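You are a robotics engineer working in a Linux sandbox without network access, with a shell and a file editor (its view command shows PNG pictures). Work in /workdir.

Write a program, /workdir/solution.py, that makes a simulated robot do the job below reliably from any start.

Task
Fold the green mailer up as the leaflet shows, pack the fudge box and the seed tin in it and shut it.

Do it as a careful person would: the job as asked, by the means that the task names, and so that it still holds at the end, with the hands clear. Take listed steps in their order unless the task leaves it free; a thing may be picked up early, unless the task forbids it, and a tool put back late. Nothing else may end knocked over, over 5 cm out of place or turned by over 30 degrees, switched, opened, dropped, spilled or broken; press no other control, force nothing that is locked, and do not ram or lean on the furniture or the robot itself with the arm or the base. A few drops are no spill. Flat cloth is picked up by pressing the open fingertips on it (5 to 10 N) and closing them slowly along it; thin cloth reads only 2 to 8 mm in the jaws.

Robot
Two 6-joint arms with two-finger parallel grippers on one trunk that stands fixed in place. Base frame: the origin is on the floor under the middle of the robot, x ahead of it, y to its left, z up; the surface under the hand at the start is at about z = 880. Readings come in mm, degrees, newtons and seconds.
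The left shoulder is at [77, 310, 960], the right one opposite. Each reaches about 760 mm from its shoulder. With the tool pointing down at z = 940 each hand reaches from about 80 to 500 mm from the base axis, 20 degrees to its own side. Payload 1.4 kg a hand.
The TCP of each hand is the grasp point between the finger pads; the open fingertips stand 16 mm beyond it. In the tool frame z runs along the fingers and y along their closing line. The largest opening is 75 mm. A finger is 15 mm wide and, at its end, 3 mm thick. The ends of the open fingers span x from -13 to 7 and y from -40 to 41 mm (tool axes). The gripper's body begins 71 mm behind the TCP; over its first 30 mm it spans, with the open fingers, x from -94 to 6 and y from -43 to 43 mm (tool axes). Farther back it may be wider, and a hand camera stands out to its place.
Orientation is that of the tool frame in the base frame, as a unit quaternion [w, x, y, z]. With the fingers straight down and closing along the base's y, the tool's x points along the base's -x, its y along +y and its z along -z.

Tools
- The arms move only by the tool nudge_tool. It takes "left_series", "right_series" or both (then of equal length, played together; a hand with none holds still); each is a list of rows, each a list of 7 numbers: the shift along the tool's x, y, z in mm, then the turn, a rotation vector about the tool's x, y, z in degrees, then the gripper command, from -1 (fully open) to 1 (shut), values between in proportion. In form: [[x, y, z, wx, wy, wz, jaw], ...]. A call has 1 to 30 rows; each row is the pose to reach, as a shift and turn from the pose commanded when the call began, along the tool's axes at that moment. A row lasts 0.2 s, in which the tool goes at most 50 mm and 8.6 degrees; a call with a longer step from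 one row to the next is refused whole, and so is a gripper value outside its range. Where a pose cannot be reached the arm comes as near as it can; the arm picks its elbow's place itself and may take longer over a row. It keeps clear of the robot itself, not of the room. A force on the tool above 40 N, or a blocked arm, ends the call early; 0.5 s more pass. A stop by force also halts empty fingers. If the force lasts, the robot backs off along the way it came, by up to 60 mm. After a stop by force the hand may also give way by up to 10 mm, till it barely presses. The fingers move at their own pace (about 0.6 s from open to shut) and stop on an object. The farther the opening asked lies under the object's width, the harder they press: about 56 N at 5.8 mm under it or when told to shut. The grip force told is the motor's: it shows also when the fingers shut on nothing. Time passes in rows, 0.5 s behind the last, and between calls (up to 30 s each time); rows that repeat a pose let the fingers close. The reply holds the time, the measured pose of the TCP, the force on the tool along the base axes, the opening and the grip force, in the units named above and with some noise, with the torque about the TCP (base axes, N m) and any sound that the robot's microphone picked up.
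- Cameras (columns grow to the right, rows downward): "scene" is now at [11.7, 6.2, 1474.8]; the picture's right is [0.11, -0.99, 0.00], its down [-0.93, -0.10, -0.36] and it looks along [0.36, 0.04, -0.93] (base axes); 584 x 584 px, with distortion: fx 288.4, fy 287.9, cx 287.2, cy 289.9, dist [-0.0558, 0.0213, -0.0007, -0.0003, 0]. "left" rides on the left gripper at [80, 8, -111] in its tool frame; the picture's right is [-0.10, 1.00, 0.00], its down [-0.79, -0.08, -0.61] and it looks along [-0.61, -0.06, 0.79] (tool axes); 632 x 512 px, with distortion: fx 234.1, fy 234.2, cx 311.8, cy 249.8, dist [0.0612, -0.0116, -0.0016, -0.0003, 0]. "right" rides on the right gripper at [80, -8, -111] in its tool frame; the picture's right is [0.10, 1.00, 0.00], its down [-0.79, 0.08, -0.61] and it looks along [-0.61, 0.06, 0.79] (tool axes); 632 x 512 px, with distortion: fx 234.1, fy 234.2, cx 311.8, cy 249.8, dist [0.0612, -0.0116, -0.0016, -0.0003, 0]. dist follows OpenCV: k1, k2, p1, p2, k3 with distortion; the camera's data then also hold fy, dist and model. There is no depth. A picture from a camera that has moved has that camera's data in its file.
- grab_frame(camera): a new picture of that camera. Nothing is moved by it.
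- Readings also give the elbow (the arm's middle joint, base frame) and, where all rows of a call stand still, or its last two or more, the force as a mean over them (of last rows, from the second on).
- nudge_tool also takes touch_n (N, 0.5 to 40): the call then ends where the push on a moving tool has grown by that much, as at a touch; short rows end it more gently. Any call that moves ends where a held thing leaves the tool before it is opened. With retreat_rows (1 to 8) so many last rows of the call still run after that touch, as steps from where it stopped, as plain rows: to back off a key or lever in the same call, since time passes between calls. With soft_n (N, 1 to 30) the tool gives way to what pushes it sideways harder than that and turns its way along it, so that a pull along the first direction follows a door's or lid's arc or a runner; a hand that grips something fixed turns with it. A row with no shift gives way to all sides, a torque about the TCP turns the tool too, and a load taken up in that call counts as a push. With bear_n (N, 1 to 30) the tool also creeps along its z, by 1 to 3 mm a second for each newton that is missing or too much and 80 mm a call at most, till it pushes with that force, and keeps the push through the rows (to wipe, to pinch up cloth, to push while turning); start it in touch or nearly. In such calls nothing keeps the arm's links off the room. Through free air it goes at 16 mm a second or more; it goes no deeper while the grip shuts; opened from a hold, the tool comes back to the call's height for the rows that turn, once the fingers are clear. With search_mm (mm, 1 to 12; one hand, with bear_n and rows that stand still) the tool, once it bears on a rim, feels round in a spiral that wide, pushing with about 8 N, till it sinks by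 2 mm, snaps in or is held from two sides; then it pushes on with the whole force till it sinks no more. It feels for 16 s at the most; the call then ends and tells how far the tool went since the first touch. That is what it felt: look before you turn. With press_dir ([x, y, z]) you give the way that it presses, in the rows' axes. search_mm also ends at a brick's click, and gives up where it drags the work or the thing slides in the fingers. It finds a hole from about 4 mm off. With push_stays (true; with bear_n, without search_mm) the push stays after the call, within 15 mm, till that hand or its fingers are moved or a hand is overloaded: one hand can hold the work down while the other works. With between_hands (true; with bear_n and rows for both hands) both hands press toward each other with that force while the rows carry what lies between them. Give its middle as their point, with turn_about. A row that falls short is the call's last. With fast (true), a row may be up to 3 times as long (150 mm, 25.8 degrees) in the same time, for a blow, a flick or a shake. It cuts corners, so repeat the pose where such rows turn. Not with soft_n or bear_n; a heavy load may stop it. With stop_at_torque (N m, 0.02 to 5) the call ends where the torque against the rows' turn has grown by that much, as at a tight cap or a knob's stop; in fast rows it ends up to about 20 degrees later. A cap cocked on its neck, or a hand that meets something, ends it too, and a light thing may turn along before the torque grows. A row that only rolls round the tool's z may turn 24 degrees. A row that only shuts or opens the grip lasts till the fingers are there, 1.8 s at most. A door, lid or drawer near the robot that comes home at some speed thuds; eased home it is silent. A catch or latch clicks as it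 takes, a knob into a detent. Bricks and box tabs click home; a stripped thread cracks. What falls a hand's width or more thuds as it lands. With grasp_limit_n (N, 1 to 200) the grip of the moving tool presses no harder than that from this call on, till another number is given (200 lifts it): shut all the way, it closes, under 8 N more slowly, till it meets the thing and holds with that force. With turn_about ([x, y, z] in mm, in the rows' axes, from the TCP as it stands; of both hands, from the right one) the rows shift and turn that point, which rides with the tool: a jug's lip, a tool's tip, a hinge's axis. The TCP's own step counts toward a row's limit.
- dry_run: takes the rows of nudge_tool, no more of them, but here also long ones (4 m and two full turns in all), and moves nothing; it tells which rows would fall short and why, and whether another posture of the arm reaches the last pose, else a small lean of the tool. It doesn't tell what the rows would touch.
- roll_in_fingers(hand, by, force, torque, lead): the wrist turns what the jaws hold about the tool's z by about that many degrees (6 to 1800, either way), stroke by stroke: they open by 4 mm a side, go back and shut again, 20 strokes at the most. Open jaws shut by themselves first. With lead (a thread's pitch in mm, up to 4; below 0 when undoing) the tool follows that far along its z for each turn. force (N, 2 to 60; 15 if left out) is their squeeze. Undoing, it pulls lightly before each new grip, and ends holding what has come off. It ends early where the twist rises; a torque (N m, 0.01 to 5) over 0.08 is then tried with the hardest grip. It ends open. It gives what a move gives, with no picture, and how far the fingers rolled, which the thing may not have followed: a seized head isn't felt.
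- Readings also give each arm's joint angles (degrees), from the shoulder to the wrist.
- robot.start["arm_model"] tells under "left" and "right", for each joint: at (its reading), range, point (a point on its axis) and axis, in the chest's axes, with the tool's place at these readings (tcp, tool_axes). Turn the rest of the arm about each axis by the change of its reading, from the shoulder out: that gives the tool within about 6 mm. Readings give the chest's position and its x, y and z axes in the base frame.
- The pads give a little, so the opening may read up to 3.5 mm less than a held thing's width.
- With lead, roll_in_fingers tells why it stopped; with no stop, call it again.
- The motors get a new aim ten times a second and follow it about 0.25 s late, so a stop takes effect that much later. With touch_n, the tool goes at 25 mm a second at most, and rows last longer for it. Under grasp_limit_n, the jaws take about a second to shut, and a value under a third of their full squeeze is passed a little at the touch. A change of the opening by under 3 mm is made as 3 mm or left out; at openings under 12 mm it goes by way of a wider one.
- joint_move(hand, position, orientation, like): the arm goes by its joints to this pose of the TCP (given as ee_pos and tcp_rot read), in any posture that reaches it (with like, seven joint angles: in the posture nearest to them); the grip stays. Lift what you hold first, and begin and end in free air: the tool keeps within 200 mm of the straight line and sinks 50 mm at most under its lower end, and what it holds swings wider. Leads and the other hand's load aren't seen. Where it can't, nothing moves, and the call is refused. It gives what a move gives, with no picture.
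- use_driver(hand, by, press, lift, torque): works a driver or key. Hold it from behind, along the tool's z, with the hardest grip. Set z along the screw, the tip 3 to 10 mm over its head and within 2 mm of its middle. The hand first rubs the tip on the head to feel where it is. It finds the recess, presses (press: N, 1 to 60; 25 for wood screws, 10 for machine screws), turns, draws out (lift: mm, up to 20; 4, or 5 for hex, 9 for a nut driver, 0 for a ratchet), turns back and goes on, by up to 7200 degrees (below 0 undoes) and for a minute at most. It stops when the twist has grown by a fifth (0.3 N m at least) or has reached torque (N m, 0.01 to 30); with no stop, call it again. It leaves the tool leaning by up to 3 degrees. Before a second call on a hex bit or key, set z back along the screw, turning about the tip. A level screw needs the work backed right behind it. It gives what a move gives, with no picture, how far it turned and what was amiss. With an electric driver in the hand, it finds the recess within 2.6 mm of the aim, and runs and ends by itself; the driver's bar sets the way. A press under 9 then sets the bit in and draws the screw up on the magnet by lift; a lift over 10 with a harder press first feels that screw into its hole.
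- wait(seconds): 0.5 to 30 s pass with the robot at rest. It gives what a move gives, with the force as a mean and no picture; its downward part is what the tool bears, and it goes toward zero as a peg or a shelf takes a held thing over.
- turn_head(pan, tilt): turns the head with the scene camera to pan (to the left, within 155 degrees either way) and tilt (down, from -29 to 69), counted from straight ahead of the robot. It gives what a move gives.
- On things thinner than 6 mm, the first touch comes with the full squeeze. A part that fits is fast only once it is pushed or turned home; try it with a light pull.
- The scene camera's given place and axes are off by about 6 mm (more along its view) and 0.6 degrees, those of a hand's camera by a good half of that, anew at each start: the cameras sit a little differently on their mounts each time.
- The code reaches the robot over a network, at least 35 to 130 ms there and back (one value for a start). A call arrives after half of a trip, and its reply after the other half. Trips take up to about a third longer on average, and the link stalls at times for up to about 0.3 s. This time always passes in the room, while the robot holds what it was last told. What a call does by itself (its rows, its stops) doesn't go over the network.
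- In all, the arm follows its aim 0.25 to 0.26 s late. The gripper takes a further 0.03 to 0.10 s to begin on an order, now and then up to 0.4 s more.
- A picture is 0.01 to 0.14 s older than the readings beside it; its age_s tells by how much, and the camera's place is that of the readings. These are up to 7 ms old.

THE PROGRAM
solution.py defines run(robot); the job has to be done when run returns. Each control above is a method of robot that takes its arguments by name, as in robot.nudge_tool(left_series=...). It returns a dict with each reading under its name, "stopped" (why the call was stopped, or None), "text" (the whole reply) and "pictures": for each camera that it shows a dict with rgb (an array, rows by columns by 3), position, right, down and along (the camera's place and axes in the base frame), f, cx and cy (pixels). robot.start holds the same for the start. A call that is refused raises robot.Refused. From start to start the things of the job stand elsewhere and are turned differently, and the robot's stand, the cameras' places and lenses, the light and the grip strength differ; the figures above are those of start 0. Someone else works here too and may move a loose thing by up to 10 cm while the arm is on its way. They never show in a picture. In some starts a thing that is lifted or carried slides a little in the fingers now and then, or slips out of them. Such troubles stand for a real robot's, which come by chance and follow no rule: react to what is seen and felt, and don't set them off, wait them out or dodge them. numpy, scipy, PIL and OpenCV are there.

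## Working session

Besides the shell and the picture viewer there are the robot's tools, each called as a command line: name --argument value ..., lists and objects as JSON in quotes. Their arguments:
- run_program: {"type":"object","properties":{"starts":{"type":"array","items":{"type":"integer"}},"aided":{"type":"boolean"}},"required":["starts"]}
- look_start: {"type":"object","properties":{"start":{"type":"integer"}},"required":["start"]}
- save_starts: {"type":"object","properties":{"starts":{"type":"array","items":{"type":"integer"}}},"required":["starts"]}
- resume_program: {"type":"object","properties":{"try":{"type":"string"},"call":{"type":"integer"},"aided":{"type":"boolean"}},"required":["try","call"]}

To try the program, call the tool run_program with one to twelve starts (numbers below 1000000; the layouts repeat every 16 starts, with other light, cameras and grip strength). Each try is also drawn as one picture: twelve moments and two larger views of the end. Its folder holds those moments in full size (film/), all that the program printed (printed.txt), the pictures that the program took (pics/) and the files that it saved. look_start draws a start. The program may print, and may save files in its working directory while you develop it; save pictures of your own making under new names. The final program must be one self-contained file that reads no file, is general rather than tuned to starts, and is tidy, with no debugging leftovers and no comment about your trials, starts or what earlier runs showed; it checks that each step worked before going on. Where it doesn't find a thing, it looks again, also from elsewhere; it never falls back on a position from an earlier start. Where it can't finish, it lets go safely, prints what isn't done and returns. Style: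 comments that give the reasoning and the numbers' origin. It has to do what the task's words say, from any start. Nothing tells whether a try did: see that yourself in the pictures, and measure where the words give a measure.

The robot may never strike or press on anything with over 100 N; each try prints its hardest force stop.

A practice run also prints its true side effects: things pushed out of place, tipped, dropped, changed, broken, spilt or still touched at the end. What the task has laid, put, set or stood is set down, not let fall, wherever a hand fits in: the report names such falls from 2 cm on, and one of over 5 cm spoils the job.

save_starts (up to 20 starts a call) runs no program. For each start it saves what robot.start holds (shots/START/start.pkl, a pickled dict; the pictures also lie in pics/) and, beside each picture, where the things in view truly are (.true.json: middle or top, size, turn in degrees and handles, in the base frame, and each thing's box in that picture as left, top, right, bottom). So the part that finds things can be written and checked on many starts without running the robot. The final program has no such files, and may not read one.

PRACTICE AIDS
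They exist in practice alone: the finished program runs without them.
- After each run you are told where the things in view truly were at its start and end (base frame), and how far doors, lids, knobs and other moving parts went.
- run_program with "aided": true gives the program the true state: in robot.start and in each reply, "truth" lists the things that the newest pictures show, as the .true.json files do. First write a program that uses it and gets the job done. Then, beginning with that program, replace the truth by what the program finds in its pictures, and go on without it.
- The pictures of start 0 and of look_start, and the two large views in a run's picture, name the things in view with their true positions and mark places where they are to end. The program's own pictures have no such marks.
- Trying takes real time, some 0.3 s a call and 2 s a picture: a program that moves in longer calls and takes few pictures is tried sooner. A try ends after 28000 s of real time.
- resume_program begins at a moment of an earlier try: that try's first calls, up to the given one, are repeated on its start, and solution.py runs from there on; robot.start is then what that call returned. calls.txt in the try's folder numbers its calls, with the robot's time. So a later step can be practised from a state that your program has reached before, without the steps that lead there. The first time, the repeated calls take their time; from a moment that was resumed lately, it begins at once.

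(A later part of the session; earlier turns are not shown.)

```bash
cd /workdir; cat src/d_vision.py
```

```text
# ------------------------------------------------------------------------------------ vision

# (G - R) / (G + R + 20) is about 0.2 on the card, -0.14 on the wood and 0 on the grey robot,
# in light and in shade. An edge between card and wood is therefore never the robot's.
GREEN, WOOD = 0.08, -0.045


def camera_pose(picture):
    axes = np.array([picture['right'], picture['down'], picture['along']], float).T
    return pose(Rotation.from_matrix(axes).as_matrix(), picture['position'])


class View:
    """A picture and the pose of the camera that took it."""

    def __init__(self, picture):
        self.rgb = picture['rgb'].astype(np.float32)
        self.pose = camera_pose(picture)
        self.focal = np.array([picture['f'], picture['fy']])
        self.centre = np.array([picture['cx'], picture['cy']])
        self.lens = picture['dist']
        red, green, _ = np.moveaxis(self.rgb, 2, 0)
        self.green = gaussian_filter((green - red) / (green + red + 20), 0.6)
        self.votes = (self.green > GREEN).astype(np.float32) - (self.green < WOOD)
        # Without the pixels next to an edge, a fit that is a hair off costs nothing.
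        self.sure = np.trunc(cv2.blur(self.votes, (3, 3)) * 1.01)

    def project(self, points, camera=None):
        c = apply(inv(self.pose if camera is None else camera), points)
        depth = np.maximum(c[..., 2], 20)
        x, y = c[..., 0] / depth, c[..., 1] / depth
        k1, k2, p1, p2, k3 = self.lens
        r2 = np.minimum(x * x + y * y, 4)  # the polynomial folds back outside the picture
        radial = 1 + r2 * (k1 + r2 * (k2 + r2 * k3))
        return self.centre + self.focal * np.stack(
            [x * radial + 2 * p1 * x * y + p2 * (r2 + 2 * x * x),
             y * radial + p1 * (r2 + 2 * y * y) + 2 * p2 * x * y], -1)

    def from_above(self, image, centre, cell, count):
        """An image of this view as it falls on the level plane through centre (rows along y)."""
        steps = np.arange(-count, count + 1) * cell
        x, y = np.meshgrid(steps, steps)
        pixels = self.project(centre + np.stack([x, y, 0 * x], -1)).astype(np.float32)
        return cv2.remap(image, pixels[..., 0], pixels[..., 1], cv2.INTER_LINEAR)

    def goods(self, spot, light=1):
        """Masks of the goods. Comparing with the wood round a spot on the table takes out light
        and colour cast. The cream carton is 1.7 times as bluish as the wood and as bright; the
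        grey board is bluer and darker. The tin is yellower and, but for glare, less bluish.
        light is the least share of the table's light that falls on them."""
        around = self.from_above(self.rgb, spot, 8, 30)
        wood = np.median(around[self.from_above(self.green, spot, 8, 30) < WOOD], axis=0)
        red, _, blue = np.moveaxis((self.rgb + 1) / wood, 2, 0)
        bluish, yellow = blue / red, (self.rgb[..., 1] - self.rgb[..., 2]) / (wood[1] - wood[2])
        # The blurred rim of the board has the carton's colour too, but it is thin.
        pale = binary_opening((bluish > 1.4) & (red > 0.42 * light * bluish), np.ones((3, 3)))
        yellow = (yellow > 1.45 * bluish) & (self.green < 0.03)
        # Glare makes the tin's lid as pale as the carton, but its sides stay yellow.
        blobs = cv2.connectedComponents(cv2.dilate((pale | yellow).astype(np.uint8), None))[1]
        glare = (np.bincount(blobs[yellow], minlength=blobs.max() + 1)
                 > 0.1 * np.bincount(blobs.ravel()))[blobs] & pale
        return {'fudge box': pale & ~glare, 'seed tin': yellow | glare}

    def wood(self, spot):
        return (self.green < WOOD) & ~np.any(list(self.goods(spot).values()), axis=0)

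    def mask(self, box):
        mask = np.zeros(self.green.shape, np.uint8)
        for frame, panel in zip(box.frames(), PANELS.values()):
            rim = self.project(apply(frame, panel.rim))
            cv2.fillPoly(mask, [np.round(rim * 8).astype(np.int32)], 1, shift=3)
        return mask

    def agreement(self, box):
        """Green pixels less wood pixels inside the box's outline, as square mm at its distance."""
        scale = np.linalg.norm(box.pose[:3, 3] - self.pose[:3, 3]) / self.focal[0]
        return float(self.sure[self.mask(box) > 0].sum()) * scale**2

    def outline(self, box, reach):
        """Match the box's outline with steps from green to wood within reach pixels of it.
        Returns, for each match, its panel, its point on it, the pixel and the normal there."""
        rows = []
        for k, (frame, panel) in enumerate(zip(box.frames(), PANELS.values())):
            # Cut edges are brown, so the green ends at the rim of the face that the camera sees.
            facing = np.sign(apply(inv(frame), self.pose[:3, 3])[2] - CARD / 2)
            rim = panel.rim + facing * CARD / 2 * Z
            pixel = self.project(apply(frame, rim))
            along = self.project(apply(frame, rim + panel.along)) - pixel
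            normal = facing * along[:, ::-1] * [-1, 1]
            normal /= np.linalg.norm(normal, axis=1, keepdims=True) + 1e-9
            ahead = apply(inv(self.pose) @ frame, rim)[:, 2] > 40
            rows.append(np.column_stack([np.full(len(rim), k), rim, pixel, normal])[ahead])
        rows = np.vstack(rows)

        def scan(image, rows, steps, **options):
            at = rows[:, None, 4:6] + rows[:, None, 6:] * steps[:, None]
            return map_coordinates(image, [at[..., 1], at[..., 0]], **options)

        covered = scan(self.mask(box), rows, np.array([-3, 2.5, 4.5]), order=0, cval=2)
        rows = rows[(covered == [1, 0, 0]).all(1)]
        steps = np.arange(-reach - 3, reach + 3.1, 0.5)
        g = scan(self.green, rows, steps, order=1)
        is_edge = (g[:, :-12] > GREEN) & (np.minimum(g[:, 12:], g[:, 9:-3]) < WOOD)
        drop, steps = (g[:, 4:-8] - g[:, 8:-4]) * is_edge, steps[6:-6]
        best = (drop * (1 - 0.3 * np.abs(steps) / reach)).argmax(1)
        # The middle of the drop, to a fraction of a pixel.
        weight = np.maximum(drop - drop[np.arange(len(rows)), best, None] / 2, 0)
        weight *= np.abs(steps - steps[best, None]) < 2
        found = (drop.max(1) > 0.05) & (best > 0) & (best < len(steps) - 1)
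        rows, weight = rows[found], weight[found]
        pixel = rows[:, 4:6] + rows[:, 6:] * (weight @ steps / weight.sum(1))[:, None]
        return rows[:, 0].astype(int), rows[:, 1:4], pixel, rows[:, 6:]


def search(view, votes, start, faces, half, angles, cell, sides=(), weights=(1, 0)):
    """Slide a thing from the pose start by up to half mm and turn it by each angle, for the best
    match of its faces with the votes (1 on it, -1 beside it). weights: how much the faces count,
    and how much that which shows of the sides. Returns score and pose."""
    def silhouette(faces):
        shape = np.zeros((2 * size + 1,) * 2, np.uint8)
        for face in faces:
            rays = apply(trial, face) - eye
            cast = eye + rays * (centre[2] - eye[2]) / rays[:, 2:] - centre
            cv2.fillPoly(shape, [np.round((cast[:, :2] / cell + size) * 8).astype(np.int32)], 1,
                         shift=3)
        return shape.astype(np.float32)

    eye, centre = view.pose[:3, 3], start[:3, 3]
    size, extra = int(1.2 * np.abs(np.vstack(faces)).max() / cell) + 12, int(half / cell)
    seen = view.from_above(votes.astype(np.float32), centre, cell, size + extra)
    best = (-1, start)
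    for angle in angles:
        trial = start @ level(0, 0, 0, angle)
        shape = silhouette(faces)
        whole = np.maximum(shape, silhouette(sides))
        beside = cv2.dilate(whole, np.ones((11, 11))) - whole
        template = weights[0] * shape + weights[1] * (whole - shape) - beside
        scores = cv2.matchTemplate(seen, template, cv2.TM_CCORR) / np.abs(template).sum()
        _, score, _, (i, j) = cv2.minMaxLoc(scores)
        if score > best[0]:
            best = (score, shift([(i - extra) * cell, (j - extra) * cell, 0]) @ trial)
    return best


def search_box(view, box, half, angles, cell=5):
    faces = [apply(folded(name, box.folds), panel.corners) for name, panel in PANELS.items()]
    score, found = search(view, view.votes, box.pose, faces, half, angles, cell)
    return score, Box(found, box.folds)


def fit_box(views, box, slide, bends, slack, reaches=(12, 8, 5, 3, 3)):
    """Fit the box's outline to the views. slide (mm, mm, degrees), bends (degrees, by crease) and
    slack (mm, degrees) say how far box, creases and cameras may be from where they are thought
    to be. The views' poses are corrected in place. Returns the box, the number of matches and the
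    covariance of the last camera's pose."""
    names = list(bends)
    spread = np.concatenate([slide, list(bends.values()), np.tile(np.repeat(slack, 3), len(views))])
    cameras = [view.pose for view in views]
    x = np.zeros(len(spread))

    def unpack(x):
        p = x * spread
        folds = {name: box.folds.get(name, 0) + d for name, d in zip(names, p[3:])}
        nudges = p[3 + len(names):].reshape(-1, 6)
        return box.slid(*p[:3]).bent(folds), [C @ from_six(d) for C, d in zip(cameras, nudges)]

    def misses(x):
        trial, poses = unpack(x)
        frames = np.array(trial.frames())
        out = []
        for view, camera, (panel, point, pixel, normal) in zip(views, poses, matches):
            points = np.einsum('nij,nj->ni', frames[panel, :3, :3], point) + frames[panel, :3, 3]
            out.append(((view.project(points, camera) - pixel) * normal).sum(1))
        return np.concatenate(out)

    fitted = box
    for reach in reaches:
        matches = [view.outline(fitted, reach) for view in views]
        miss = misses(x)
        slopes = np.column_stack([(misses(x + 1e-3 * e) - miss) / 1e-3 for e in np.eye(len(x))])
        step = np.zeros(len(x))
        for _ in range(6):
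            # Neighbouring matches err together, so each counts as good to 1.5 pixels only.
            weight = 1 / (1 + ((miss + slopes @ step) / (reach / 4))**2) / 1.5**2
            information = (slopes.T * weight) @ slopes + np.eye(len(x))
            step = -np.linalg.solve(information, (slopes.T * weight) @ miss + x)
        x += step
        fitted, poses = unpack(x)
        for view, camera in zip(views, poses):
            view.pose = camera
    covariance = np.linalg.inv(information) * np.outer(spread, spread)
    return fitted, int((np.abs(misses(x)) < 1.5).sum()), covariance[-6:, -6:]


def track(views, box, guesses):
    """The box as the views (the scene's first) show it now. guesses are sets of fold angles that
    it may have come to, the likeliest first. Each is fitted, and the best fit counts."""
    spans = {name: [folds.get(name, 0) for folds in guesses] for name in PANELS}
    spans = {name: (min(span), max(span)) for name, span in spans.items() if np.ptp(span) > 0}
    bends = {name: 8 if name in spans else 2.5 for name in PANELS}
    cameras = [view.pose for view in views]

    def fit(trial):
        for view, camera in zip(views, cameras):
            view.pose = camera
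        lying = {'base': 0} if trial.folds.get('base', 0) < 3 else {}
        return fit_box(views, trial.bent(lying), (8, 8, 3), {**bends, **lying}, (1, 0.15))[0]

    def score(trial, guess):
        # Where the pictures are silent, 3 square mm a degree decide for the guess.
        return (sum(view.agreement(trial) for view in views)
                - 3 * sum(abs(trial.folds.get(name, 0) - guess.get(name, 0)) for name in spans))

    fits = []
    for guess in guesses:
        trial = Box(box.pose, guess)
        # It normally moves by a few mm, but someone may have pushed it by up to 100 mm.
        here = search_box(views[0], trial, 5, [0])[0]
        elsewhere, found = search_box(views[0], trial, 120, np.arange(-24, 25, 4))
        trial = fit(found if elsewhere > here + 0.06 else trial)
        if spans:
            for name, (low, high) in spans.items():
                angles = [trial.folds[name], *np.arange(low - 6, high + 19, 4)]
                trial = max((trial.bent({name: angle}) for angle in angles),
                            key=lambda trial: score(trial, guess))
            trial = fit(trial)
        fits.append((score(trial, guess) - 400 * len(fits), trial))
    return max(fits, key=lambda fit: fit[0])[1]


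GOODS = {'fudge box': np.array([105, 50, 20]), 'seed tin': np.array([80, 52, 19])}
BOARD = 9  # height of the board that the goods lie on
MIDDLE = level(430, -50, 0, 0)  # the middle of what the hands reach on the table
SQUARE = np.array([(1, 1), (-1, 1), (-1, -1), (1, -1)])


def find_good(view, name, near, half, light=1):
    """The pose of a good's middle, at the height of the pose near and within half mm of it."""
    own = view.goods(near[:3, 3], light)[name].astype(np.uint8)
    # The print on the lids is some 4 mm wide; fill it in.
    pixel = np.linalg.norm(near[:3, 3] - view.pose[:3, 3]) / view.focal[0]
    blot = int(6 / pixel) // 2 * 2 + 3
    votes = 2.0 * cv2.morphologyEx(own, cv2.MORPH_CLOSE, np.ones((blot, blot))) - 1
    *sides, top = [np.insert(SQUARE, axis, end, axis=1) * GOODS[name] / 2
                   for axis in range(3) for end in (-1, 1)]
    # The sides may lie in deep shade, and from afar they are blurred. But seen from near by, a
    # sheen on the tin's lid may look like wood, so then its sides count for more.
    weights = (0.5, 1) if name == 'seed tin' and pixel < 1.5 else (1, 0)
    rough = search(view, votes, near, [top], half, np.arange(-90, 90, 10), 4, sides, weights)[1]
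    score, found = search(view, votes, rough, [top], 9, np.arange(-9, 10, 1.5), 1.5, sides, weights)
    return found if score > 0.5 else None


class Table:
    """Where the table top is bare or lies under the mailer, as the scene camera shows it."""

    CELL, COUNT = 4, 180

    def __init__(self, view, box):
        self.centre = box.pose[:3, 3]
        bare = view.from_above(view.wood(self.centre) | view.mask(box), self.centre, self.CELL,
                               self.COUNT)
        # Knots in the wood and blurred edges are narrower than any thing.
        bare = cv2.morphologyEx(bare, cv2.MORPH_CLOSE, np.ones((5, 5)))
        # The robot's shoulder plate hides what is nearer than x = 225. Nothing stands there.
        bare[:, :self.COUNT + int((225 - self.centre[0]) / self.CELL)] = 1
        self.map = cv2.distanceTransform(bare, cv2.DIST_L2, 5) * self.CELL

    def room(self, points):
        """The least distance from these points to another thing or to the table's edge."""
        cells = (points - self.centre)[:, 1::-1] / self.CELL + self.COUNT
        return map_coordinates(self.map, cells.T, order=1).min()


FINGERTIPS = np.array([[5.9, -39.4, 15], [5.9, 39.4, 15]])  # the open tips as the camera sees them


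def find_fingertips(views, mount):
    """Pixels of the two tips: what stays grey in all views while the table behind it changes."""
    colour = np.mean([np.abs(view.rgb[..., 1] - view.rgb[..., 0]) for view in views], 0)
    tips = []
    for guess in views[0].project(FINGERTIPS, mount):
        left, top = np.round(guess).astype(int) - 16
        patch = cv2.resize(colour[top:top + 33, left:left + 33], None, fx=4, fy=4)
        grey = patch < np.percentile(patch, [5, 70]).mean()
        labels = cv2.connectedComponents(grey.astype(np.uint8))[1]
        ys, xs = np.nonzero(labels == np.bincount(labels[grey]).argmax())
        tips.append([left + (xs[ys < ys.min() + 8].mean() + 0.5) / 4 - 0.5,
                     top + ys.min() / 4 - 0.5])
    return np.array(tips)


def sight(arm, view, read, box):
    """Where a hand's camera sees the blank, and the weight of that. None if it shows too little."""
    guess = view.pose = arm.true_camera(read)
    found = search_box(view, box, 70, np.arange(-8, 9, 2), cell=4)[1]
    fits = []
    for view.pose in (box.pose @ inv(found.pose) @ guess, guess):
        _, count, covariance = fit_box([view], box, (0, 0, 0), {}, (15, 4), (14, 8, 4, 3, 3))
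        fits.append((count, view.pose, covariance))
    count, camera, covariance = max(fits, key=lambda fit: fit[0])
    # No arm model is better than about 0.5 mm and 0.1 degrees.
    weight = np.linalg.cholesky(np.linalg.inv(covariance + np.diag(np.repeat([0.5, 0.1], 3)**2))).T
    return (inv(camera) @ box.pose, weight) if count > 90 else None


def calibrate(shots, box):
    """Find each arm's errors from its camera's views of the flat blank and of its own fingertips.
    shots maps an arm to its views. Returns the blank as both arms together place it, or None."""
    tips = {arm: find_fingertips(views, arm.mount) for arm, views in shots.items()}
    reads = {view: (arm, view.pose) for arm, views in shots.items() for view in views}
    sightings = {}

    def misses(x):
        out = [x]
        for arm, errors in zip(shots, x[4:].reshape(-1, 15)):
            arm.errors = errors * arm.SPREAD
            seen = shots[arm][0].project(FINGERTIPS, arm.mount @ from_six(arm.errors[9:]))
            out.append((seen - tips[arm]).ravel() / 0.5)
        for view, (blank_in_camera, weight) in sightings.items():
            arm, read = reads[view]
            out.append(weight @ to_six(blank_in_camera @ inv(blank(x)) @ arm.true_camera(read)))
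        return np.concatenate(out)

    def blank(x):
        return box.pose @ level(*x[:4] * [30, 30, 30, 5])

    x = np.zeros(4 + 15 * len(shots))
    # A view at a flat angle may fit only once the others have told roughly where it was taken.
    for _ in range(2):
        for view, (arm, read) in reads.items():
            if view not in sightings and (seen := sight(arm, view, read, Box(blank(x), {}))):
                sightings[view] = seen
        x = least_squares(misses, x, loss='soft_l1', f_scale=2).x
        misses(x)  # leaves the best errors in the arms
    if any(sum(view in sightings for view in views) < 3 for views in shots.values()):
        misses(0 * x)
        return None
    return Box(blank(x), {})
```

```bash
cd /workdir; cat src/e_motion.py
```

```text
# ------------------------------------------------------------------------------------ motion

def plan_route(arm, first, last, room):
    """Rows of joint angles from first to last that keep the hand's balls 28 mm from everything,
    or less near the two ends. room gives each ball's clearance for rows of angles."""
    lever = np.array([7, 7, 6, 5, 3.5, 2.5])  # mm that a degree of each joint moves the hand
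    at_first, at_last = room(np.array([first, last]))

    def trace(via, step):
        corners = np.vstack([first, via, last])
        way = np.cumsum(np.r_[0, np.linalg.norm(np.diff(corners, axis=0) * lever, axis=1) + 1e-6])
        along = np.linspace(0, way[-1], int(way[-1] / step) + 3)
        return np.column_stack([np.interp(along, way, q) for q in corners.T]), along

    def judge(via):
        angles, along = trace(via, 22)
        gain = 0.2 * along[:, None]
        wanted = np.minimum(28, np.minimum(at_first + gain, at_last + gain[::-1]))
        short = np.maximum(wanted - room(angles), 0).max(1)
        return along[-1] + 2 * (short**2).sum(), short.max(), via

    # Three corners are shaken at random: now as detours of the tool, now as small changes.
    rng = np.random.default_rng(0)
    ends = arm.chain([first, last])[0]
    cost, short, via = judge(first + np.outer([.2, .5, .8], last - first))
    for k in range(1200):
        if short < 4 and (k == 0 or k > 330):
            break
        if k % 400 < 120:
            shares = np.sort(rng.choice([0, .25, .5, .75, 1], 3))
            detours = rng.uniform([-130, -60, 0], [40, 60, 150]) * rng.random((3, 1))
            trial = [arm.solve(shift(d) @ between(*ends, s))[0] for s, d in zip(shares, detours)]
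        else:
            corners = np.vstack([first, via, last])
            straighter = ((corners[:-2] + corners[2:]) / 2 - via) * rng.random(6)
            shake = rng.normal(size=6) * rng.choice([12, 35, 90]) / lever
            trial = via + (shake if k % 2 else straighter) * rng.choice([0, .5, 1], size=(3, 1))
        cost, short, via = min((cost, short, via), judge(np.clip(trial, arm.LOW + 4, arm.HIGH - 4)),
                               key=lambda verdict: verdict[0])
    if short > 18:
        raise Trouble(f'there is no free way for the {arm.name} hand')
    return trace(via, 4)[0]


class Body:
    """The robot: moves its two arms round the mailer and takes its pictures."""

    def __init__(self, robot):
        self.robot, self.reply = robot, robot.start
        self.left, self.right = self.arms = [Arm(name, robot.start) for name in ('left', 'right')]
        self.scene_error = np.eye(4)
        self.clicks = 0
        # Until it is found, only the height counts: that of an ordinary table.
        self.box = Box(level(400, 150, 740, -90), {})

    def other(self, arm):
        return self.right if arm is self.left else self.left

    def width(self, arm):
        return self.reply[arm.name + '_width']

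    def upward_force(self, arm):
        return self.reply[arm.name + '_force'][2]

    def lag(self, arm):
        """How far the fingertips stand off their aim; in free air the height is good to 1 mm."""
        return apply(arm.true_pose(arm.read(self.reply)), TIP * Z) - apply(arm.aim.pose, TIP * Z)

    def picture(self, camera):
        return View(self.robot.grab_frame(camera=camera)['pictures'][camera])

    def view(self, arm=None):
        """A picture of an arm's camera or of the scene camera, from where that truly is."""
        view = self.picture(arm.name if arm else 'scene')
        view.pose = arm.true_camera(view.pose) if arm else view.pose @ self.scene_error
        return view

    def ease(self, stance):
        """The least room that the aims of a stance (by arm) leave: degrees to a joint's limit, or
        mm to the robot itself, or from the table to all of the hand behind the fingers."""
        rooms, balls = [], {arm: (np.zeros((1, 3)), 0) for arm in self.arms}
        for arm, aim in stance.items():
            angles, margin = arm.angles_for(aim)
            (centres,), radii = arm.balls(angles, aim.gap)
            balls[arm] = centres, radii
            rooms += [margin - 5 if margin > 0 else -99,
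                      (centres[:, 2] - radii)[8:].min() - self.box.pose[2, 3]]
        return min(rooms + [self_clearance(*balls[arm], balls[self.other(arm)]).min()
                            for arm in stance])

    def clear_of_mailer(self, arm, aim):
        (centres,), radii = arm.balls(arm.angles_for(aim)[0], aim.gap)
        return (cKDTree(self.box.cloud()).query(centres)[0] - radii).min() > 6

    def choose(self, options, stances, least=-5, ample=10):
        """The first option whose stances leave ample room, or else the one that leaves most. The
        room may be a little below 0, because the balls are about 5 mm bigger than the hand."""
        best, most = None, least
        for option in options:
            room = np.inf
            for stance in stances(option):
                room = min(room, self.ease(stance))
                if room <= most:
                    break
            else:
                best, most = option, room
                if most > ample:
                    break
        if best is None:
            raise Trouble('it is out of reach')
        return best

    def play(self, rows, **options):
        """Send rows of aims (by arm); the shorter series holds its last aim."""
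        count = max(map(len, rows.values()))
        rows = {arm: aims + aims[-1:] * (count - len(aims)) for arm, aims in rows.items()}
        commands = {arm: [arm.command_for(aim) for aim in aims] for arm, aims in rows.items()}
        for first in range(0, count, 30):
            part = range(first, min(first + 30, count))
            self.reply = self.robot.nudge_tool(**options, **{
                arm.name + '_series': [[*to_six(inv(arm.command) @ commands[arm][k]).tolist(),
                                        float(1 - 2 * rows[arm][k].gap / OPEN)] for k in part]
                for arm in rows})
            for arm in rows:
                arm.aim, arm.command = rows[arm][part[-1]], commands[arm][part[-1]]
            self.clicks += self.reply['text'].count('click')
            if self.reply['stopped'] or 'out of reach' in self.reply['text']:
                # The robot now counts rows from where the hands have got to, the idle one too.
                aims = {arm: [arm.aim] for arm in self.arms}
                for arm in self.arms if self.reply['stopped'] else rows:
                    arm.command, arm.adrift = arm.read(self.reply), True
                    arm.aim = Aim(arm.true_pose(arm.command), arm.aim.gap)
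                # Jaws that slide along a panel look to the robot as if they had lost it.
                slid = re.search(r'row (\d+) .*held thing left', self.reply['text'])
                if not slid:
                    raise Trouble(self.reply['stopped'] or 'a hand fell short of its aim')
                aims.update({arm: rows[arm][first + int(slid[1]) - 1:] for arm in rows})
                return self.move(aims, **options)

    def move(self, ways, step=20, swing=7, hold=0, **options):
        """Take each arm straight through its aims, by at most step mm and swing degrees in a row
        (0.2 s), and stay for hold rows. An aim's opening is asked for all the way to it."""
        rows = {arm: [] for arm in ways}
        for arm, aims in ways.items():
            for last, aim in zip([arm.aim] + aims, aims):
                span = apart(arm.command_for(last), arm.command_for(aim))
                count = int((span / [step, swing]).max()) + 1
                rows[arm] += [Aim(between(last.pose, aim.pose, share), aim.gap,
                                  last.force + share * (aim.force - last.force))
                              for share in np.arange(1, count + 1) / count]
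        count = max(map(len, rows.values())) + hold
        self.play({arm: aims + aims[-1:] * (count - len(aims)) for arm, aims in rows.items()},
                  **options)

    def travel(self, arm, goal, load=()):
        """Take a hand through free air to a goal. load: balls that cover what it carries."""
        cloud = cKDTree(self.box.cloud()[::3])
        other = self.other(arm)
        (others,), other_radii = other.balls(other.solve(other.aim.pose)[0], other.aim.gap)
        gap = max(self.width(arm), goal.gap)

        def room(angles):
            centres, radii = arm.balls(angles, gap, load)
            # Besides the mailer: the goods on the table (30 mm high), and the room to the right
            # of the table and behind the work, where the counter and the leaflet stand.
            to_things = np.min([cloud.query(centres, distance_upper_bound=90)[0],
                                centres[..., 2] - self.box.pose[2, 3] - 30,
                                to_block(centres, [-999, -999, 0], [999, -470, 960]),
                                to_block(centres, [680, -999, 0], [999, 999, 1000])], axis=0)
            to_self = self_clearance(centres, radii, (others[::2], other_radii[::2]))
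            return np.minimum(to_things - radii, to_self + 13)

        arm.command_for(goal)  # raises if it is out of reach
        poses = arm.chain(plan_route(arm, arm.solve(arm.aim.pose)[0], arm.solve(goal.pose)[0],
                                     room))[0]
        # Fast rows of up to 70 mm and 17 degrees, with a soft start and end.
        way = np.cumsum([0] + [(apart(*pair) / [70, 17]).max() for pair in zip(poses, poses[1:])])
        time = np.linspace(0, 1, int(way[-1] * 1.25) + 3)[1:-1]
        stations = way[-1] * (0.55 * time + 0.45 * (1 - np.cos(np.pi * time)) / 2)
        # The jaws do not close before they are clear of whatever they have let go.
        rows = [Aim(poses[k], goal.gap if way[k] > 1.5 else max(goal.gap, arm.aim.gap))
                for k in np.searchsorted(way, stations)]
        self.play({arm: rows + [goal] * 2}, fast=True)
        if arm.adrift or np.linalg.norm(self.lag(arm)) > 15:
            # Only this call takes a pose outright, so it brings the two commands together again.
            x, y, z, w = Rotation.from_matrix(arm.command[:3, :3]).as_quat().tolist()
            self.reply = self.robot.joint_move(
                hand=arm.name, position=arm.command[:3, 3].tolist(), orientation=[w, x, y, z],
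                like=self.reply[arm.name + '_joint angles'])
            arm.adrift = False

    def release(self, arm, gap=38):
        """Stop pressing, open the jaws and draw the hand back along its fingers."""
        # Folded card that the jaws have squeezed springs apart as they open.
        gap = max(gap, arm.aim.gap or self.width(arm) + 24)
        loose = Aim(arm.aim.pose, min(gap, OPEN))
        back, up = self.choose([(60, 5), (45, 25), (20, 50), (0, 5)],
                               lambda way: [{arm: loose.withdrawn(*way)}])
        self.move({arm: [loose] * 3 + [loose.withdrawn(back, up)]}, step=25, grasp_limit_n=200)
```

```bash
cd /workdir; sed -n 1,460p src/f_job.py
```

```text
# --------------------------------------------------------------------------------------- job

class Packer(Body):
    """The job. Every step begins and ends with both hands free."""

    def __init__(self, robot):
        super().__init__(robot)
        # The folds as last seen, and as they spring back to if the action in hand fails. self.box
        # has them as they should be by now.
        self.seen, self.sprung = {}, {}
        self.table = None
        self.goods = {}  # where each was seen last
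        self.clicked = set()  # the arms on whose side the tabs were heard to go home

    # ----------------------------------------------------------------------- looking and checking

    def aim(self, *arguments, **options):
        return self.box.aim(*arguments, **options)

    def fold(self, name):
        return self.box.folds.get(name, 0)

    def expect(self, folds):
        self.box = self.box.bent(folds)

    def look(self):
        views = [self.view()] + [self.view(arm) for arm in self.arms]
        guesses = [self.box.folds, self.seen, {**self.box.folds, **self.sprung}]
        if 12 < self.fold('back') < 45:  # then the lid about balances the rest and may tip it up
            guesses.append({**self.box.folds, 'base': self.fold('back')})
        guesses = [folds for k, folds in enumerate(guesses) if folds not in guesses[:k]]
        self.box = track(views, self.box, guesses)
        self.seen = self.box.folds

    def approach(self, stand_offs):
        """Travel to aims near the mailer (by arm, as functions, since the mailer may be moved
        meanwhile) and look, until the hands stand where they should."""
        for _ in range(3):
            for arm, aim in stand_offs.items():
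                self.travel(arm, aim())
            self.look()
            if all(apart(arm.aim.pose, aim().pose)[0] < 15 for arm, aim in stand_offs.items()):
                return
        raise Trouble('the mailer does not lie still')

    def park(self, arm):
        """Out of the scene camera's way, beside the table's middle."""
        spot = [300, 480, 970] if arm is self.left else [270, -380, 980]
        self.travel(arm, Aim(pose(turn(V, 180), spot), OPEN))

    def watch(self, arm):
        """Point the hand at the mailer from its side, where the camera sees walls and lid edge-on.
        Of the postures that do so, the nearest one is best."""
        site = Box(level(*self.box.pose[:3, 3], -90), {})
        postures = [leaning(*lean, azimuth) for lean in ((58, 0), (58, 30), (45, 30))
                    for azimuth in (0, -40, 190)]
        aims = [site.aim(arm, (0, 30, 50) - 235 * axes[:, 2], axes, OPEN) for axes in postures]
        roll = arm.solve(arm.aim.pose)[0][5]
        aims.sort(key=lambda aim: abs(arm.solve(aim.pose)[0][5] - roll) // 60)
        self.travel(arm, self.choose(aims, lambda aim: [{arm: aim}]))

    def stand_back(self):
        for arm in self.arms:
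            self.watch(arm)
        self.look()
        self.sprung = {}

    def step(self, what, action, done):
        """Do an action, stand back and look, and repeat it if it has not worked."""
        for _ in range(7):
            if done():
                return
            try:
                action()
            except (Trouble, self.robot.Refused) as trouble:
                print(f'{what}: {trouble}')
                # Both stop pushing first, or the one would shove the mailer once the other is off.
                self.move({arm: [arm.aim.withdrawn(0)] for arm in self.arms})
                for arm in self.arms:
                    self.release(arm)
            self.stand_back()
        if not done():
            raise Trouble('it did not work in seven goes')

    # ------------------------------------------------------------------------------- getting ready

    def find_blank(self):
        """The flat blank by the scene camera as it is read, turning the head if need be."""
        for pan in (None, 10, 50, -30):
            if pan is not None:
                self.robot.turn_head(pan=pan, tilt=65)
            view = self.picture('scene')
            rough = search_box(view, self.box, 400, np.arange(-180, 180, 5), cell=8)[1]
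            score, blank = search_box(view, rough, 20, np.arange(-4, 5), cell=3)
            if score > 0.6:
                return view, blank
        raise Trouble('the mailer is not to be seen')

    def viewpoints(self, arm, seed):
        """Five postures like those of the work, as unlike each other as can be, from which the
        hand's camera sees a good part of the blank past the fingers."""
        rng = np.random.default_rng(seed)
        site, cloud = Box(level(*self.box.pose[:3, 3], -90), {}), self.box.cloud()
        aims = []
        for _ in range(400):
            aim = site.aim(arm, rng.uniform([-40, -90, 75], [200, 90, 150]),
                           leaning(*rng.uniform([0, -15, -200], [60, 40, 20])), OPEN)
            x, y, z = apply(inv(aim.pose @ arm.mount), cloud).T
            visible = (np.abs(x) < 1.25 * z) & (y > -z) & (y < 0.4 * np.abs(x) - 0.1 * z)
            if visible.mean() > 0.45 and self.ease({arm: aim}) > 20:
                aims.append(aim)
        if len(aims) < 5:
            raise Trouble(f'the mailer lies out of reach of the {arm.name} hand')
        angles = np.array([arm.solve(aim.pose)[0] for aim in aims])
        angles /= angles.std(0)
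        chosen = [np.linalg.norm(angles - angles.mean(0), axis=1).argmin()]
        while len(chosen) < 5:
            chosen.append(np.linalg.norm(angles[:, None] - angles[chosen], axis=2).min(1).argmax())
        return [aims[k] for k in sorted(chosen, key=lambda k: angles[k, 5])]

    def get_ready(self):
        """Calibrate arms and cameras on the flat blank, which must lie still meanwhile."""
        for arm in self.arms:
            self.park(arm)
        _, blank = self.find_blank()
        for go in range(4):
            self.box, shots = blank, {arm: [] for arm in self.arms}
            for arm in self.arms:
                for aim in self.viewpoints(arm, go):
                    self.travel(arm, aim)
                    shots[arm].append(self.picture(arm.name))
                self.park(arm)
            scene, blank = self.find_blank()
            if (apart(blank.pose, self.box.pose) < [6, 2.5]).all():
                self.box = calibrate(shots, blank)
                if self.box:
                    break
        else:
            self.box = blank
            raise Trouble('the hand cameras get no good look at the mailer')
        for arm in self.arms:
            arm.aim = Aim(arm.true_pose(arm.command), OPEN)
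        read = scene.pose
        fit_box([scene], self.box, (0, 0, 0), {}, (6, 0.6), (14, 10, 6, 4, 3, 3))
        self.scene_error = inv(read) @ scene.pose
        self.table = Table(scene, self.box)
        # Later the raised lid may hide them from the scene camera.
        self.goods = {name: self.spot(scene, name, MIDDLE, 380) for name in GOODS}

    # ---------------------------------------------------------------------------- moving the mailer

    def pinch(self, arm, grip):
        """Close the open jaws on card; empty they would read 0, on one layer they read 2."""
        self.move({arm: [grip.opened(arm.aim.gap), grip.opened(0)]}, step=25, hold=2)
        if self.width(arm) < 0.8:
            raise Trouble(f'the {arm.name} hand has missed the card')

    def feel_table(self, arm, aim):
        """How far below an aim the fingertip meets the table. It is felt for in small steps,
        because along its fingers the arm is stiff (up to 8 N per mm)."""
        felt = []
        for drop in range(-4, 17, 2):
            self.move({arm: [aim.moved(shift(-drop * Z))]})
            felt.append(np.array([self.lag(arm)[2], self.upward_force(arm)]))
            lag, force = felt[-1] - np.min(felt, axis=0)
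            if lag > 1.8 or force > 6:
                return drop - max(lag, 2)
        raise Trouble(f'the {arm.name} hand does not meet the table')

    def free_way(self, x, y, yaw=-90):
        """Poses through which the mailer can be slid, without meeting anything or leaving the
        table, to as near x, y as can be, with the lid pointing away from the robot."""
        start = self.box.pose
        cloud = Box(np.eye(4), self.box.folds).cloud()
        cloud = cloud[cloud[:, 2] < 50]  # the rest passes over the goods
        handle = shift([75, -68, 0])  # where it is held

        def room(at):
            return self.table.room(apply(at, cloud))

        def passable(way):
            return all(room(between(A @ handle, B @ handle, share) @ inv(handle)) >= needed
                       for A, B in zip([start] + way, way) for share in np.arange(0.1, 1.05, 0.1))

        needed = min(room(start) - 2, 4)
        changes = np.array([*product(range(-50, 51, 10), range(-40, 141, 10), range(-20, 21, 5))])
        # A mm toward or away from the robot, or a degree, costs more reach than a mm sideways.
        for dx, dy, angle in sorted(changes, key=lambda d: np.linalg.norm(d * [2.5, 1, 12])):
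            # Farther to the left, the left hand reaches the lid better if that points left too.
            site = level(x + dx, y + dy, start[2, 3], yaw + angle + dy / 8)
            sideways_first = pose(site[:3, :3], [start[0, 3], *site[1:3, 3]])
            for way in ([site], [sideways_first, site]):
                if room(site) > 9 and passable(way):
                    return way
        raise Trouble('there is no room on the table')

    def push_blank(self):
        """Nearer than x = 220 the shoulder plate keeps the hands from the blank's front edge. So
        push the side that is farther out by its edge, till that half of the front is clear."""
        def shortfall(arm):
            return 226 - apply(self.box.pose, (-85 * arm.side, -131, 0))[0]

        def at_edge(posture, travel, drop=0, force=0):
            return self.aim(arm, (205, travel - 68, 2 - drop), leaning(*posture), 0, force * V)

        arm = min(self.arms, key=shortfall)
        for _ in range(4):
            if shortfall(arm) < 7:
                return
            # At these leans the wrist stands over the fingertip, which slides without jamming.
            how = self.choose([(14, 0, 180), (-14, 0, 0), (0, -14, 90)],
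                              lambda how: [{arm: at_edge(how, -9, -45)}])
            self.approach({arm: lambda: at_edge(how, -9, -45)})
            drop = self.feel_table(arm, at_edge(how, -9))
            self.move({arm: [at_edge(how, -9, drop - 3), at_edge(how, -9, drop - 1.2)]}, hold=1)
            # The blank turns as it goes, so the front moves only 0.6 times as far as the finger.
            travel = min(shortfall(arm) / 0.6, 45)
            self.move({arm: [at_edge(how, travel, drop - 1.2, 1.5)]}, step=8, hold=1)
            self.move({arm: [at_edge(how, travel - 12, -5), at_edge(how, travel - 12, -45)]})
            self.look()

    def hold_front(self, arms, way=()):
        """Pinch the front wall with the first of the arms that can, slide the mailer through the
        poses of a way and hold it down. Returns the aim of that grip."""
        def grip(box, arm, u, lean, azimuth):
            # An ear that is folded in takes up the corner.
            point = (min(u, 62) if self.ears_in(arm) else u, -68, 30)
            return box.aim(arm, apply(folded('base', box.folds), point), leaning(lean, 3, azimuth))

        boxes = [Box(at, {}) for at in way]
        how = self.choose(product(arms, (75, 35), (28, 40, 15), (180, 0)),
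                          lambda how: [{how[0]: grip(box, *how)} for box in [self.box] + boxes])
        arm = how[0]
        self.approach({arm: lambda: grip(self.box, *how).withdrawn(66).opened(40)})
        self.pinch(arm, grip(self.box, *how))
        self.expect({'base': 0})
        if way:
            self.box = Box(way[-1], self.box.folds)
            self.move({arm: [grip(box, *how).moved(shift(2 * Z)) for box in boxes]},
                      step=16, swing=5)
        self.move({arm: [grip(self.box, *how).pressing(-6 * Z)]})
        return grip(self.box, *how)

    def slide(self, x, y, near_enough=(35, 10)):
        """Bring the mailer to a workplace, unless it lies near enough (mm, degrees) already."""
        way = self.free_way(x, y)
        if (apart(self.box.pose, way[-1]) > near_enough).any():
            self.hold_front(self.arms[::-1], way)
            # Opened less, a finger would rub on the wall as that springs back, and lift it.
            self.release(min(self.arms, key=self.width), 56)
            self.expect({'base': self.seen.get('base', 0)})

    def slide_tray(self, left_by=0, near_enough=(30, 7)):
        """Bring the tray left_by mm from its place midway between the arms. With the lid in the
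        way of a grip, it is slid between the open fingers of both hands."""
        def at_wall(box, arm, posture, off=0, force=0):
            # The fingers stand on their lower corners, 5 mm from the middle of their tips.
            return box.aim(arm, (113 + off, 0, 42), leaning(*posture), OPEN, -force * U)

        way = self.free_way(372, 40 + left_by, left_by / 8 - 90)
        if (apart(self.box.pose, way[-1]) < near_enough).all():
            return
        boxes = [Box(at, self.box.folds) for at in way]
        how = {arm: self.choose(product((35, 25, 50), (0, -20), (180, 0)), lambda posture: [
            {arm: at_wall(box, arm, posture)} for box in [self.box] + boxes]) for arm in self.arms}
        self.approach({arm: lambda arm=arm: at_wall(self.box, arm, how[arm], 25).withdrawn(25)
                       for arm in self.arms})
        self.move({arm: [at_wall(self.box, arm, how[arm], *push) for push in ((12, 0), (0, 6))]
                   for arm in self.arms}, step=10)
        self.box = boxes[-1]
        for box in boxes:
            self.move({arm: [at_wall(box, arm, how[arm], 0, 6)] for arm in self.arms},
                      step=12, swing=4, hold=1)
        self.move({arm: [at_wall(self.box, arm, how[arm], off) for off in (0, 25)]
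                   for arm in self.arms}, step=12)
        self.stand_back()

    def tilted(self, arm, grip, roll, pitch):
        """A grip turned so that it rolls the mailer over the base's edge on this hand's side.
        The weight hangs behind a grip on the front wall; pitch bends that wall to bear it."""
        motion = (about([-108 * arm.side, 0, 0], V, -roll * arm.side)
                  @ about([0, -66.5, 1.5], U, pitch))
        return grip.moved(shift(Z) @ self.box.pose @ motion @ inv(self.box.pose))

    def push(self, arm, name, folds, point, axes, force=0):
        """The aim of shut fingers behind a point of a panel, with the creases at these angles."""
        frame = folded(name, {**self.box.folds, **folds})
        return self.aim(arm, apply(frame, (*point, CARD / 2 - 7)), axes, 0, force * frame[:3, 2])

    # ---------------------------------------------------------------------------- front and back

    def on_one_finger(self, arm, point, side, gap, posture, pitch, force):
        """The aim that stands the near (side 1) or far (-1) finger on a point."""
        lean, azimuth, yaw = posture
        jaws = turn(Z, yaw) @ turn(U, pitch)
        # The finger is 15 mm wide, so it stands on a corner when it leans.
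        return self.aim(arm, point + side * gap / 2 * jaws[:, 1] + 7 * sind(lean) * Z,
                        jaws @ leaning(lean, 0, azimuth), gap, force)

    def raise_front(self):
        """No finger gets under flat card, but a pad pressed against the cut edge lifts it by
        friction. That is too weak for the front crease, 65 mm away, and enough for the back one,
        198 mm away. So the other hand holds the back wall down while all before it is lifted. The
        bend that stays keeps the edge in the air, and the finger takes it again, lower down. Now
        the holding hand steps over onto the base, and the front wall can be pushed over."""
        def on_arc(how, angle, force=10, off=0, drop=0, hinge=-66.5):
            arm, u, posture, pitch, _ = how
            # From 40 degrees on, the edge slides up the pad and the tip gets behind the wall.
            radius = np.interp(angle, [40, 80], [131 + hinge, 53])
            point = np.array([u, hinge - radius * cosd(angle) - off, radius * sind(angle) - drop])
            toward = np.array([0, sind(max(angle, 90)), cosd(max(angle, 90))])
            # Yawed by 3 degrees, the finger meets the edge with its lowest corner. The jaws close
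            # to keep off the other hand, but not so far that the wall could jam between them.
            return self.on_one_finger(
                arm, point, 1, np.interp(angle, [33, 68], [OPEN, 29]), (*posture, 3),
                np.interp(angle, [50, 150], [pitch, 25]), force * toward)

        def hold(how, pitch, gap=46, against=0):
            # Nearly in line with the push, or that would spin the blank round the holding finger.
            arm, u, *_, (lean, yaw) = how
            point = [40 - u, 86, CARD - 1.5] - gap * (pitch > 0) * turn(Z, yaw) @ V
            return self.on_one_finger(self.other(arm), point, np.sign(pitch), gap, (lean, 180, yaw),
                                      pitch, (0, -against, -22))

        def stances(how):
            pairs = [((36,), 8), ((68, 7), 3), ((155,), 3), ((0, 0, 8, 3), -12, 0, 2),
                     ((33, 10, 0, 0, 66.5), -5, 0)]
            return [{how[0]: on_arc(how, *at), self.other(how[0]): hold(how, *held)}
                    for at, *held in pairs]

        def check_edge():
            # Without the card before it, the finger would run some 30 mm past its aim.
            if self.lag(arm) @ self.box.pose[:3, 1] > 23:
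                raise Trouble('the finger has slipped off the edge')

        flat = self.fold('front') < 13
        if flat:
            self.push_blank()
        options = product((6, 14), [(28, 180), (40, 180), (14, 0)], (40, 85), self.arms[::-1],
                          product((40, 35, 44), (0, -10, 20)))
        how = self.choose([(arm, u, posture, pitch, held)
                           for pitch, posture, u, arm, held in options], stances, -8)
        arm, holder = how[0], self.other(how[0])
        stand, start = ((-5, 0), 0) if flat else ((8, 46), self.fold('front') - 10)
        # Bent by 35 degrees, the back crease keeps about 6, which hold the edge 20 mm up.
        top = 35 - np.clip(self.fold('back') - 5, 0, 10)
        self.approach({holder: lambda: hold(how, *stand).withdrawn(0, 45),
                       arm: lambda: on_arc(how, start, 0, off=8, drop=-45)})
        self.move({holder: [hold(how, *stand).withdrawn(0, 3), hold(how, *stand)]})
        # The card is 3 mm thick, so the finger must come along the table, which it feels for.
        drop = self.feel_table(arm, on_arc(how, 0, 0, off=8)) if flat else 0
        self.move({arm: [on_arc(how, start, 0, 8, drop), on_arc(how, start, 0, -4, drop)]}, step=8)
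        if flat:
            self.move({arm: [on_arc(how, 0, drop=drop + 0.5)], holder: [hold(how, *stand, 4)]},
                      step=12, hold=1)
            check_edge()
            # A corner under the shoulder beam (x < 160) cannot rise: both hands slide it out.
            nearest = self.box.cloud()[:, 0].min()
            if nearest < 162:
                self.box = self.box.slid(0, (175 - nearest) / self.box.pose[0, 1], 0)
                self.move({arm: [on_arc(how, 0, drop=drop)], holder: [hold(how, *stand)]}, step=5)
                raise Trouble('the blank lay too near and had to be slid out first')
            # Friction holds the pad up on the edge with some 6 N. Beyond that it is on the table.
            for depth in np.arange(2, 10, 1.5):
                if self.upward_force(arm) < 8:
                    self.move({arm: [on_arc(how, 0, drop=drop + depth)]})
            self.expect({'base': 8, 'back': 8})
            self.move({arm: [on_arc(how, angle, drop=drop, hinge=66.5)
                             for angle in (0.5, 1.5, *np.linspace(3, top, 11))]}, hold=6)
            self.move({arm: [on_arc(how, *at, hinge=66.5) for at in ((22, 7), (12, 3), (10, 0, 9))]
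                       + [on_arc(how, 3, 0, 8, drop), on_arc(how, 3, 0, -4, drop)]})
            self.move({arm: [on_arc(how, 3, drop=drop)]}, step=12)
            check_edge()
            self.move({holder: [hold(how, -12, gap, 2) for gap in (0, 15, 30, 46)]}, hold=1)
            self.move({holder: [hold(how, 8, against=2)]}, swing=5)
        # Folded far over, the wall presses its ears on the side panels, which bends them back.
        self.expect({'front': 85, 'left front ear': -16, 'right front ear': -16})
        if start < 38:
            self.move({arm: [on_arc(how, angle, np.interp(angle, [35, 55], [10, 7]), drop=drop)
                             for angle in np.arange(start + 3, 42, 5)]})
        self.move({arm: [on_arc(how, angle, np.interp(angle, [110, 155], [7, 11]))
                         for angle in np.linspace(max(start, 40), 140, 13)[1:]],
                   holder: [hold(how, 3)]}, step=14)
        # The push now runs along the stiff fingers, so the last degrees are taken one by one.
        for angle in (145, 150, 155):
            if self.upward_force(arm) < 17:
                self.move({arm: [on_arc(how, angle, 11)]})
        self.move({arm: [arm.aim]}, hold=12)
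        self.move({arm: [on_arc(how, angle, 0) for angle in (140, 120, 100, 85, 70)]
                   + [on_arc(how, 70, 0, drop=-40)]}, step=25)
        self.move({holder: [hold(how, 3).withdrawn(0, 50)]})

    def raise_back(self, held_at, top, hold):
        """The right hand presses on the mailer held_at mm from its middle, so that the bend in the
        back crease lifts the lid off the table. One left finger goes under it from the side, swings
        lid and back wall over to the angle top and stays there for hold rows."""
        left, right = self.left, self.right

        def under_lid(angle, force=1.5, u=90, lid=None):
            # The pad lies only 25 degrees off the lid, or it would wedge the wing up instead. The
            # hand rolls with the lid, which keeps the other finger off it.
            axes = (turn(Z, angle / 9 - 30) @ turn(V, -25) @ turn(U, 0.62 * angle)
                    @ np.column_stack([-V, Z, -U]))
            # The lid's own crease gives by about a tenth of the wall's angle.
            frame = folded('lid', {'back': angle, 'lid': angle / 10 if lid is None else lid})
            point = apply(frame, (u, 222, -np.interp(angle, [0, 30], [-5, 3])))
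            return self.aim(left, point + OPEN / 2 * axes[:, 1], axes, OPEN, force * frame[:3, 2])

        def press():
            # 24 N hold some 10 N sideways by friction.
            return self.aim(right, (held_at, -32, CARD + 2), leaning(30, 0, -110), 0, -24 * Z)

        self.slide(360, 130, (15, 5))
        start, rest = max(self.fold('back') - 12, self.fold('back') / 6), top / 2
        self.approach({right: lambda: press().withdrawn(0, 75),
                       left: lambda: under_lid(start, 0, 180).withdrawn(0, 35)})
        self.expect({'base': 0, 'back': rest, 'lid': 2, 'left wing': 15})
        self.move({right: [press().withdrawn(0, 4), press()]}, step=25)
        self.move({left: [under_lid(start, 0, 175), under_lid(start, 0)]
                   + [under_lid(angle) for angle in np.linspace(start, top, 9)[1:]]},
                  step=25, hold=hold)
        back = [under_lid(angle, 0, lid=2) for angle in np.linspace(top, rest - 10, 5)[1:]]
        self.move({left: back + [back[-1].withdrawn(90)]}, step=30)
        self.move({right: [press().withdrawn(0, 75)]}, step=30)

    # ------------------------------------------------------------------------------ ears and sides

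    def ears_in(self, arm):
        return min(self.fold(f'{arm.name} {wall} ear') for wall in ('back', 'front')) > 62

    def fold_ears(self, arm):
        """Sweep the two ears on this hand's side in to 165 degrees, which leaves about 85."""
        # The mailer lies nearer the left arm, so the wrists need different postures.
        postures = {self.left: [(30, 22, -15), (35, 0, -15)],
                    self.right: [(45, 25, 150), (40, 0, 195)]}[arm]
        back_axes, front_axes = (leaning(*posture) for posture in postures)
        self.approach({arm: lambda: self.aim(arm, (215, 30, 65), back_axes)})
        for wall, sign, axes in (('back', 1, back_axes), ('front', -1, front_axes)):
            def behind(angle, force=0, radius=50):
                name = f'right {wall} ear'
                return self.push(arm, name, {name: angle}, (105 + radius, 86 * sign), axes, force)

            start = min(self.fold(f'{arm.name} {wall} ear'), 0) - 16
            self.expect({f'{arm.name} {wall} ear': 85})
            self.move({arm: [behind(start, radius=88), behind(start)]
                       + [behind(angle, 1 + angle / 160) for angle in range(5, 166, 20)]},
                      step=45, swing=8, hold=7)
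            self.move({arm: [behind(angle) for angle in (135, 105, 75)]
                       + [self.aim(arm, (190, -20, 45), front_axes)]}, step=45, swing=8)

    def fold_left_ears(self):
        self.slide(375, 130, (60, 20))
        self.hold_front([self.right], self.free_way(390, 130))
        self.fold_ears(self.left)
        self.release(self.right)

    def fold_right_ears(self):
        self.slide(390, 130)
        self.hold_front([self.left])
        self.fold_ears(self.right)
```

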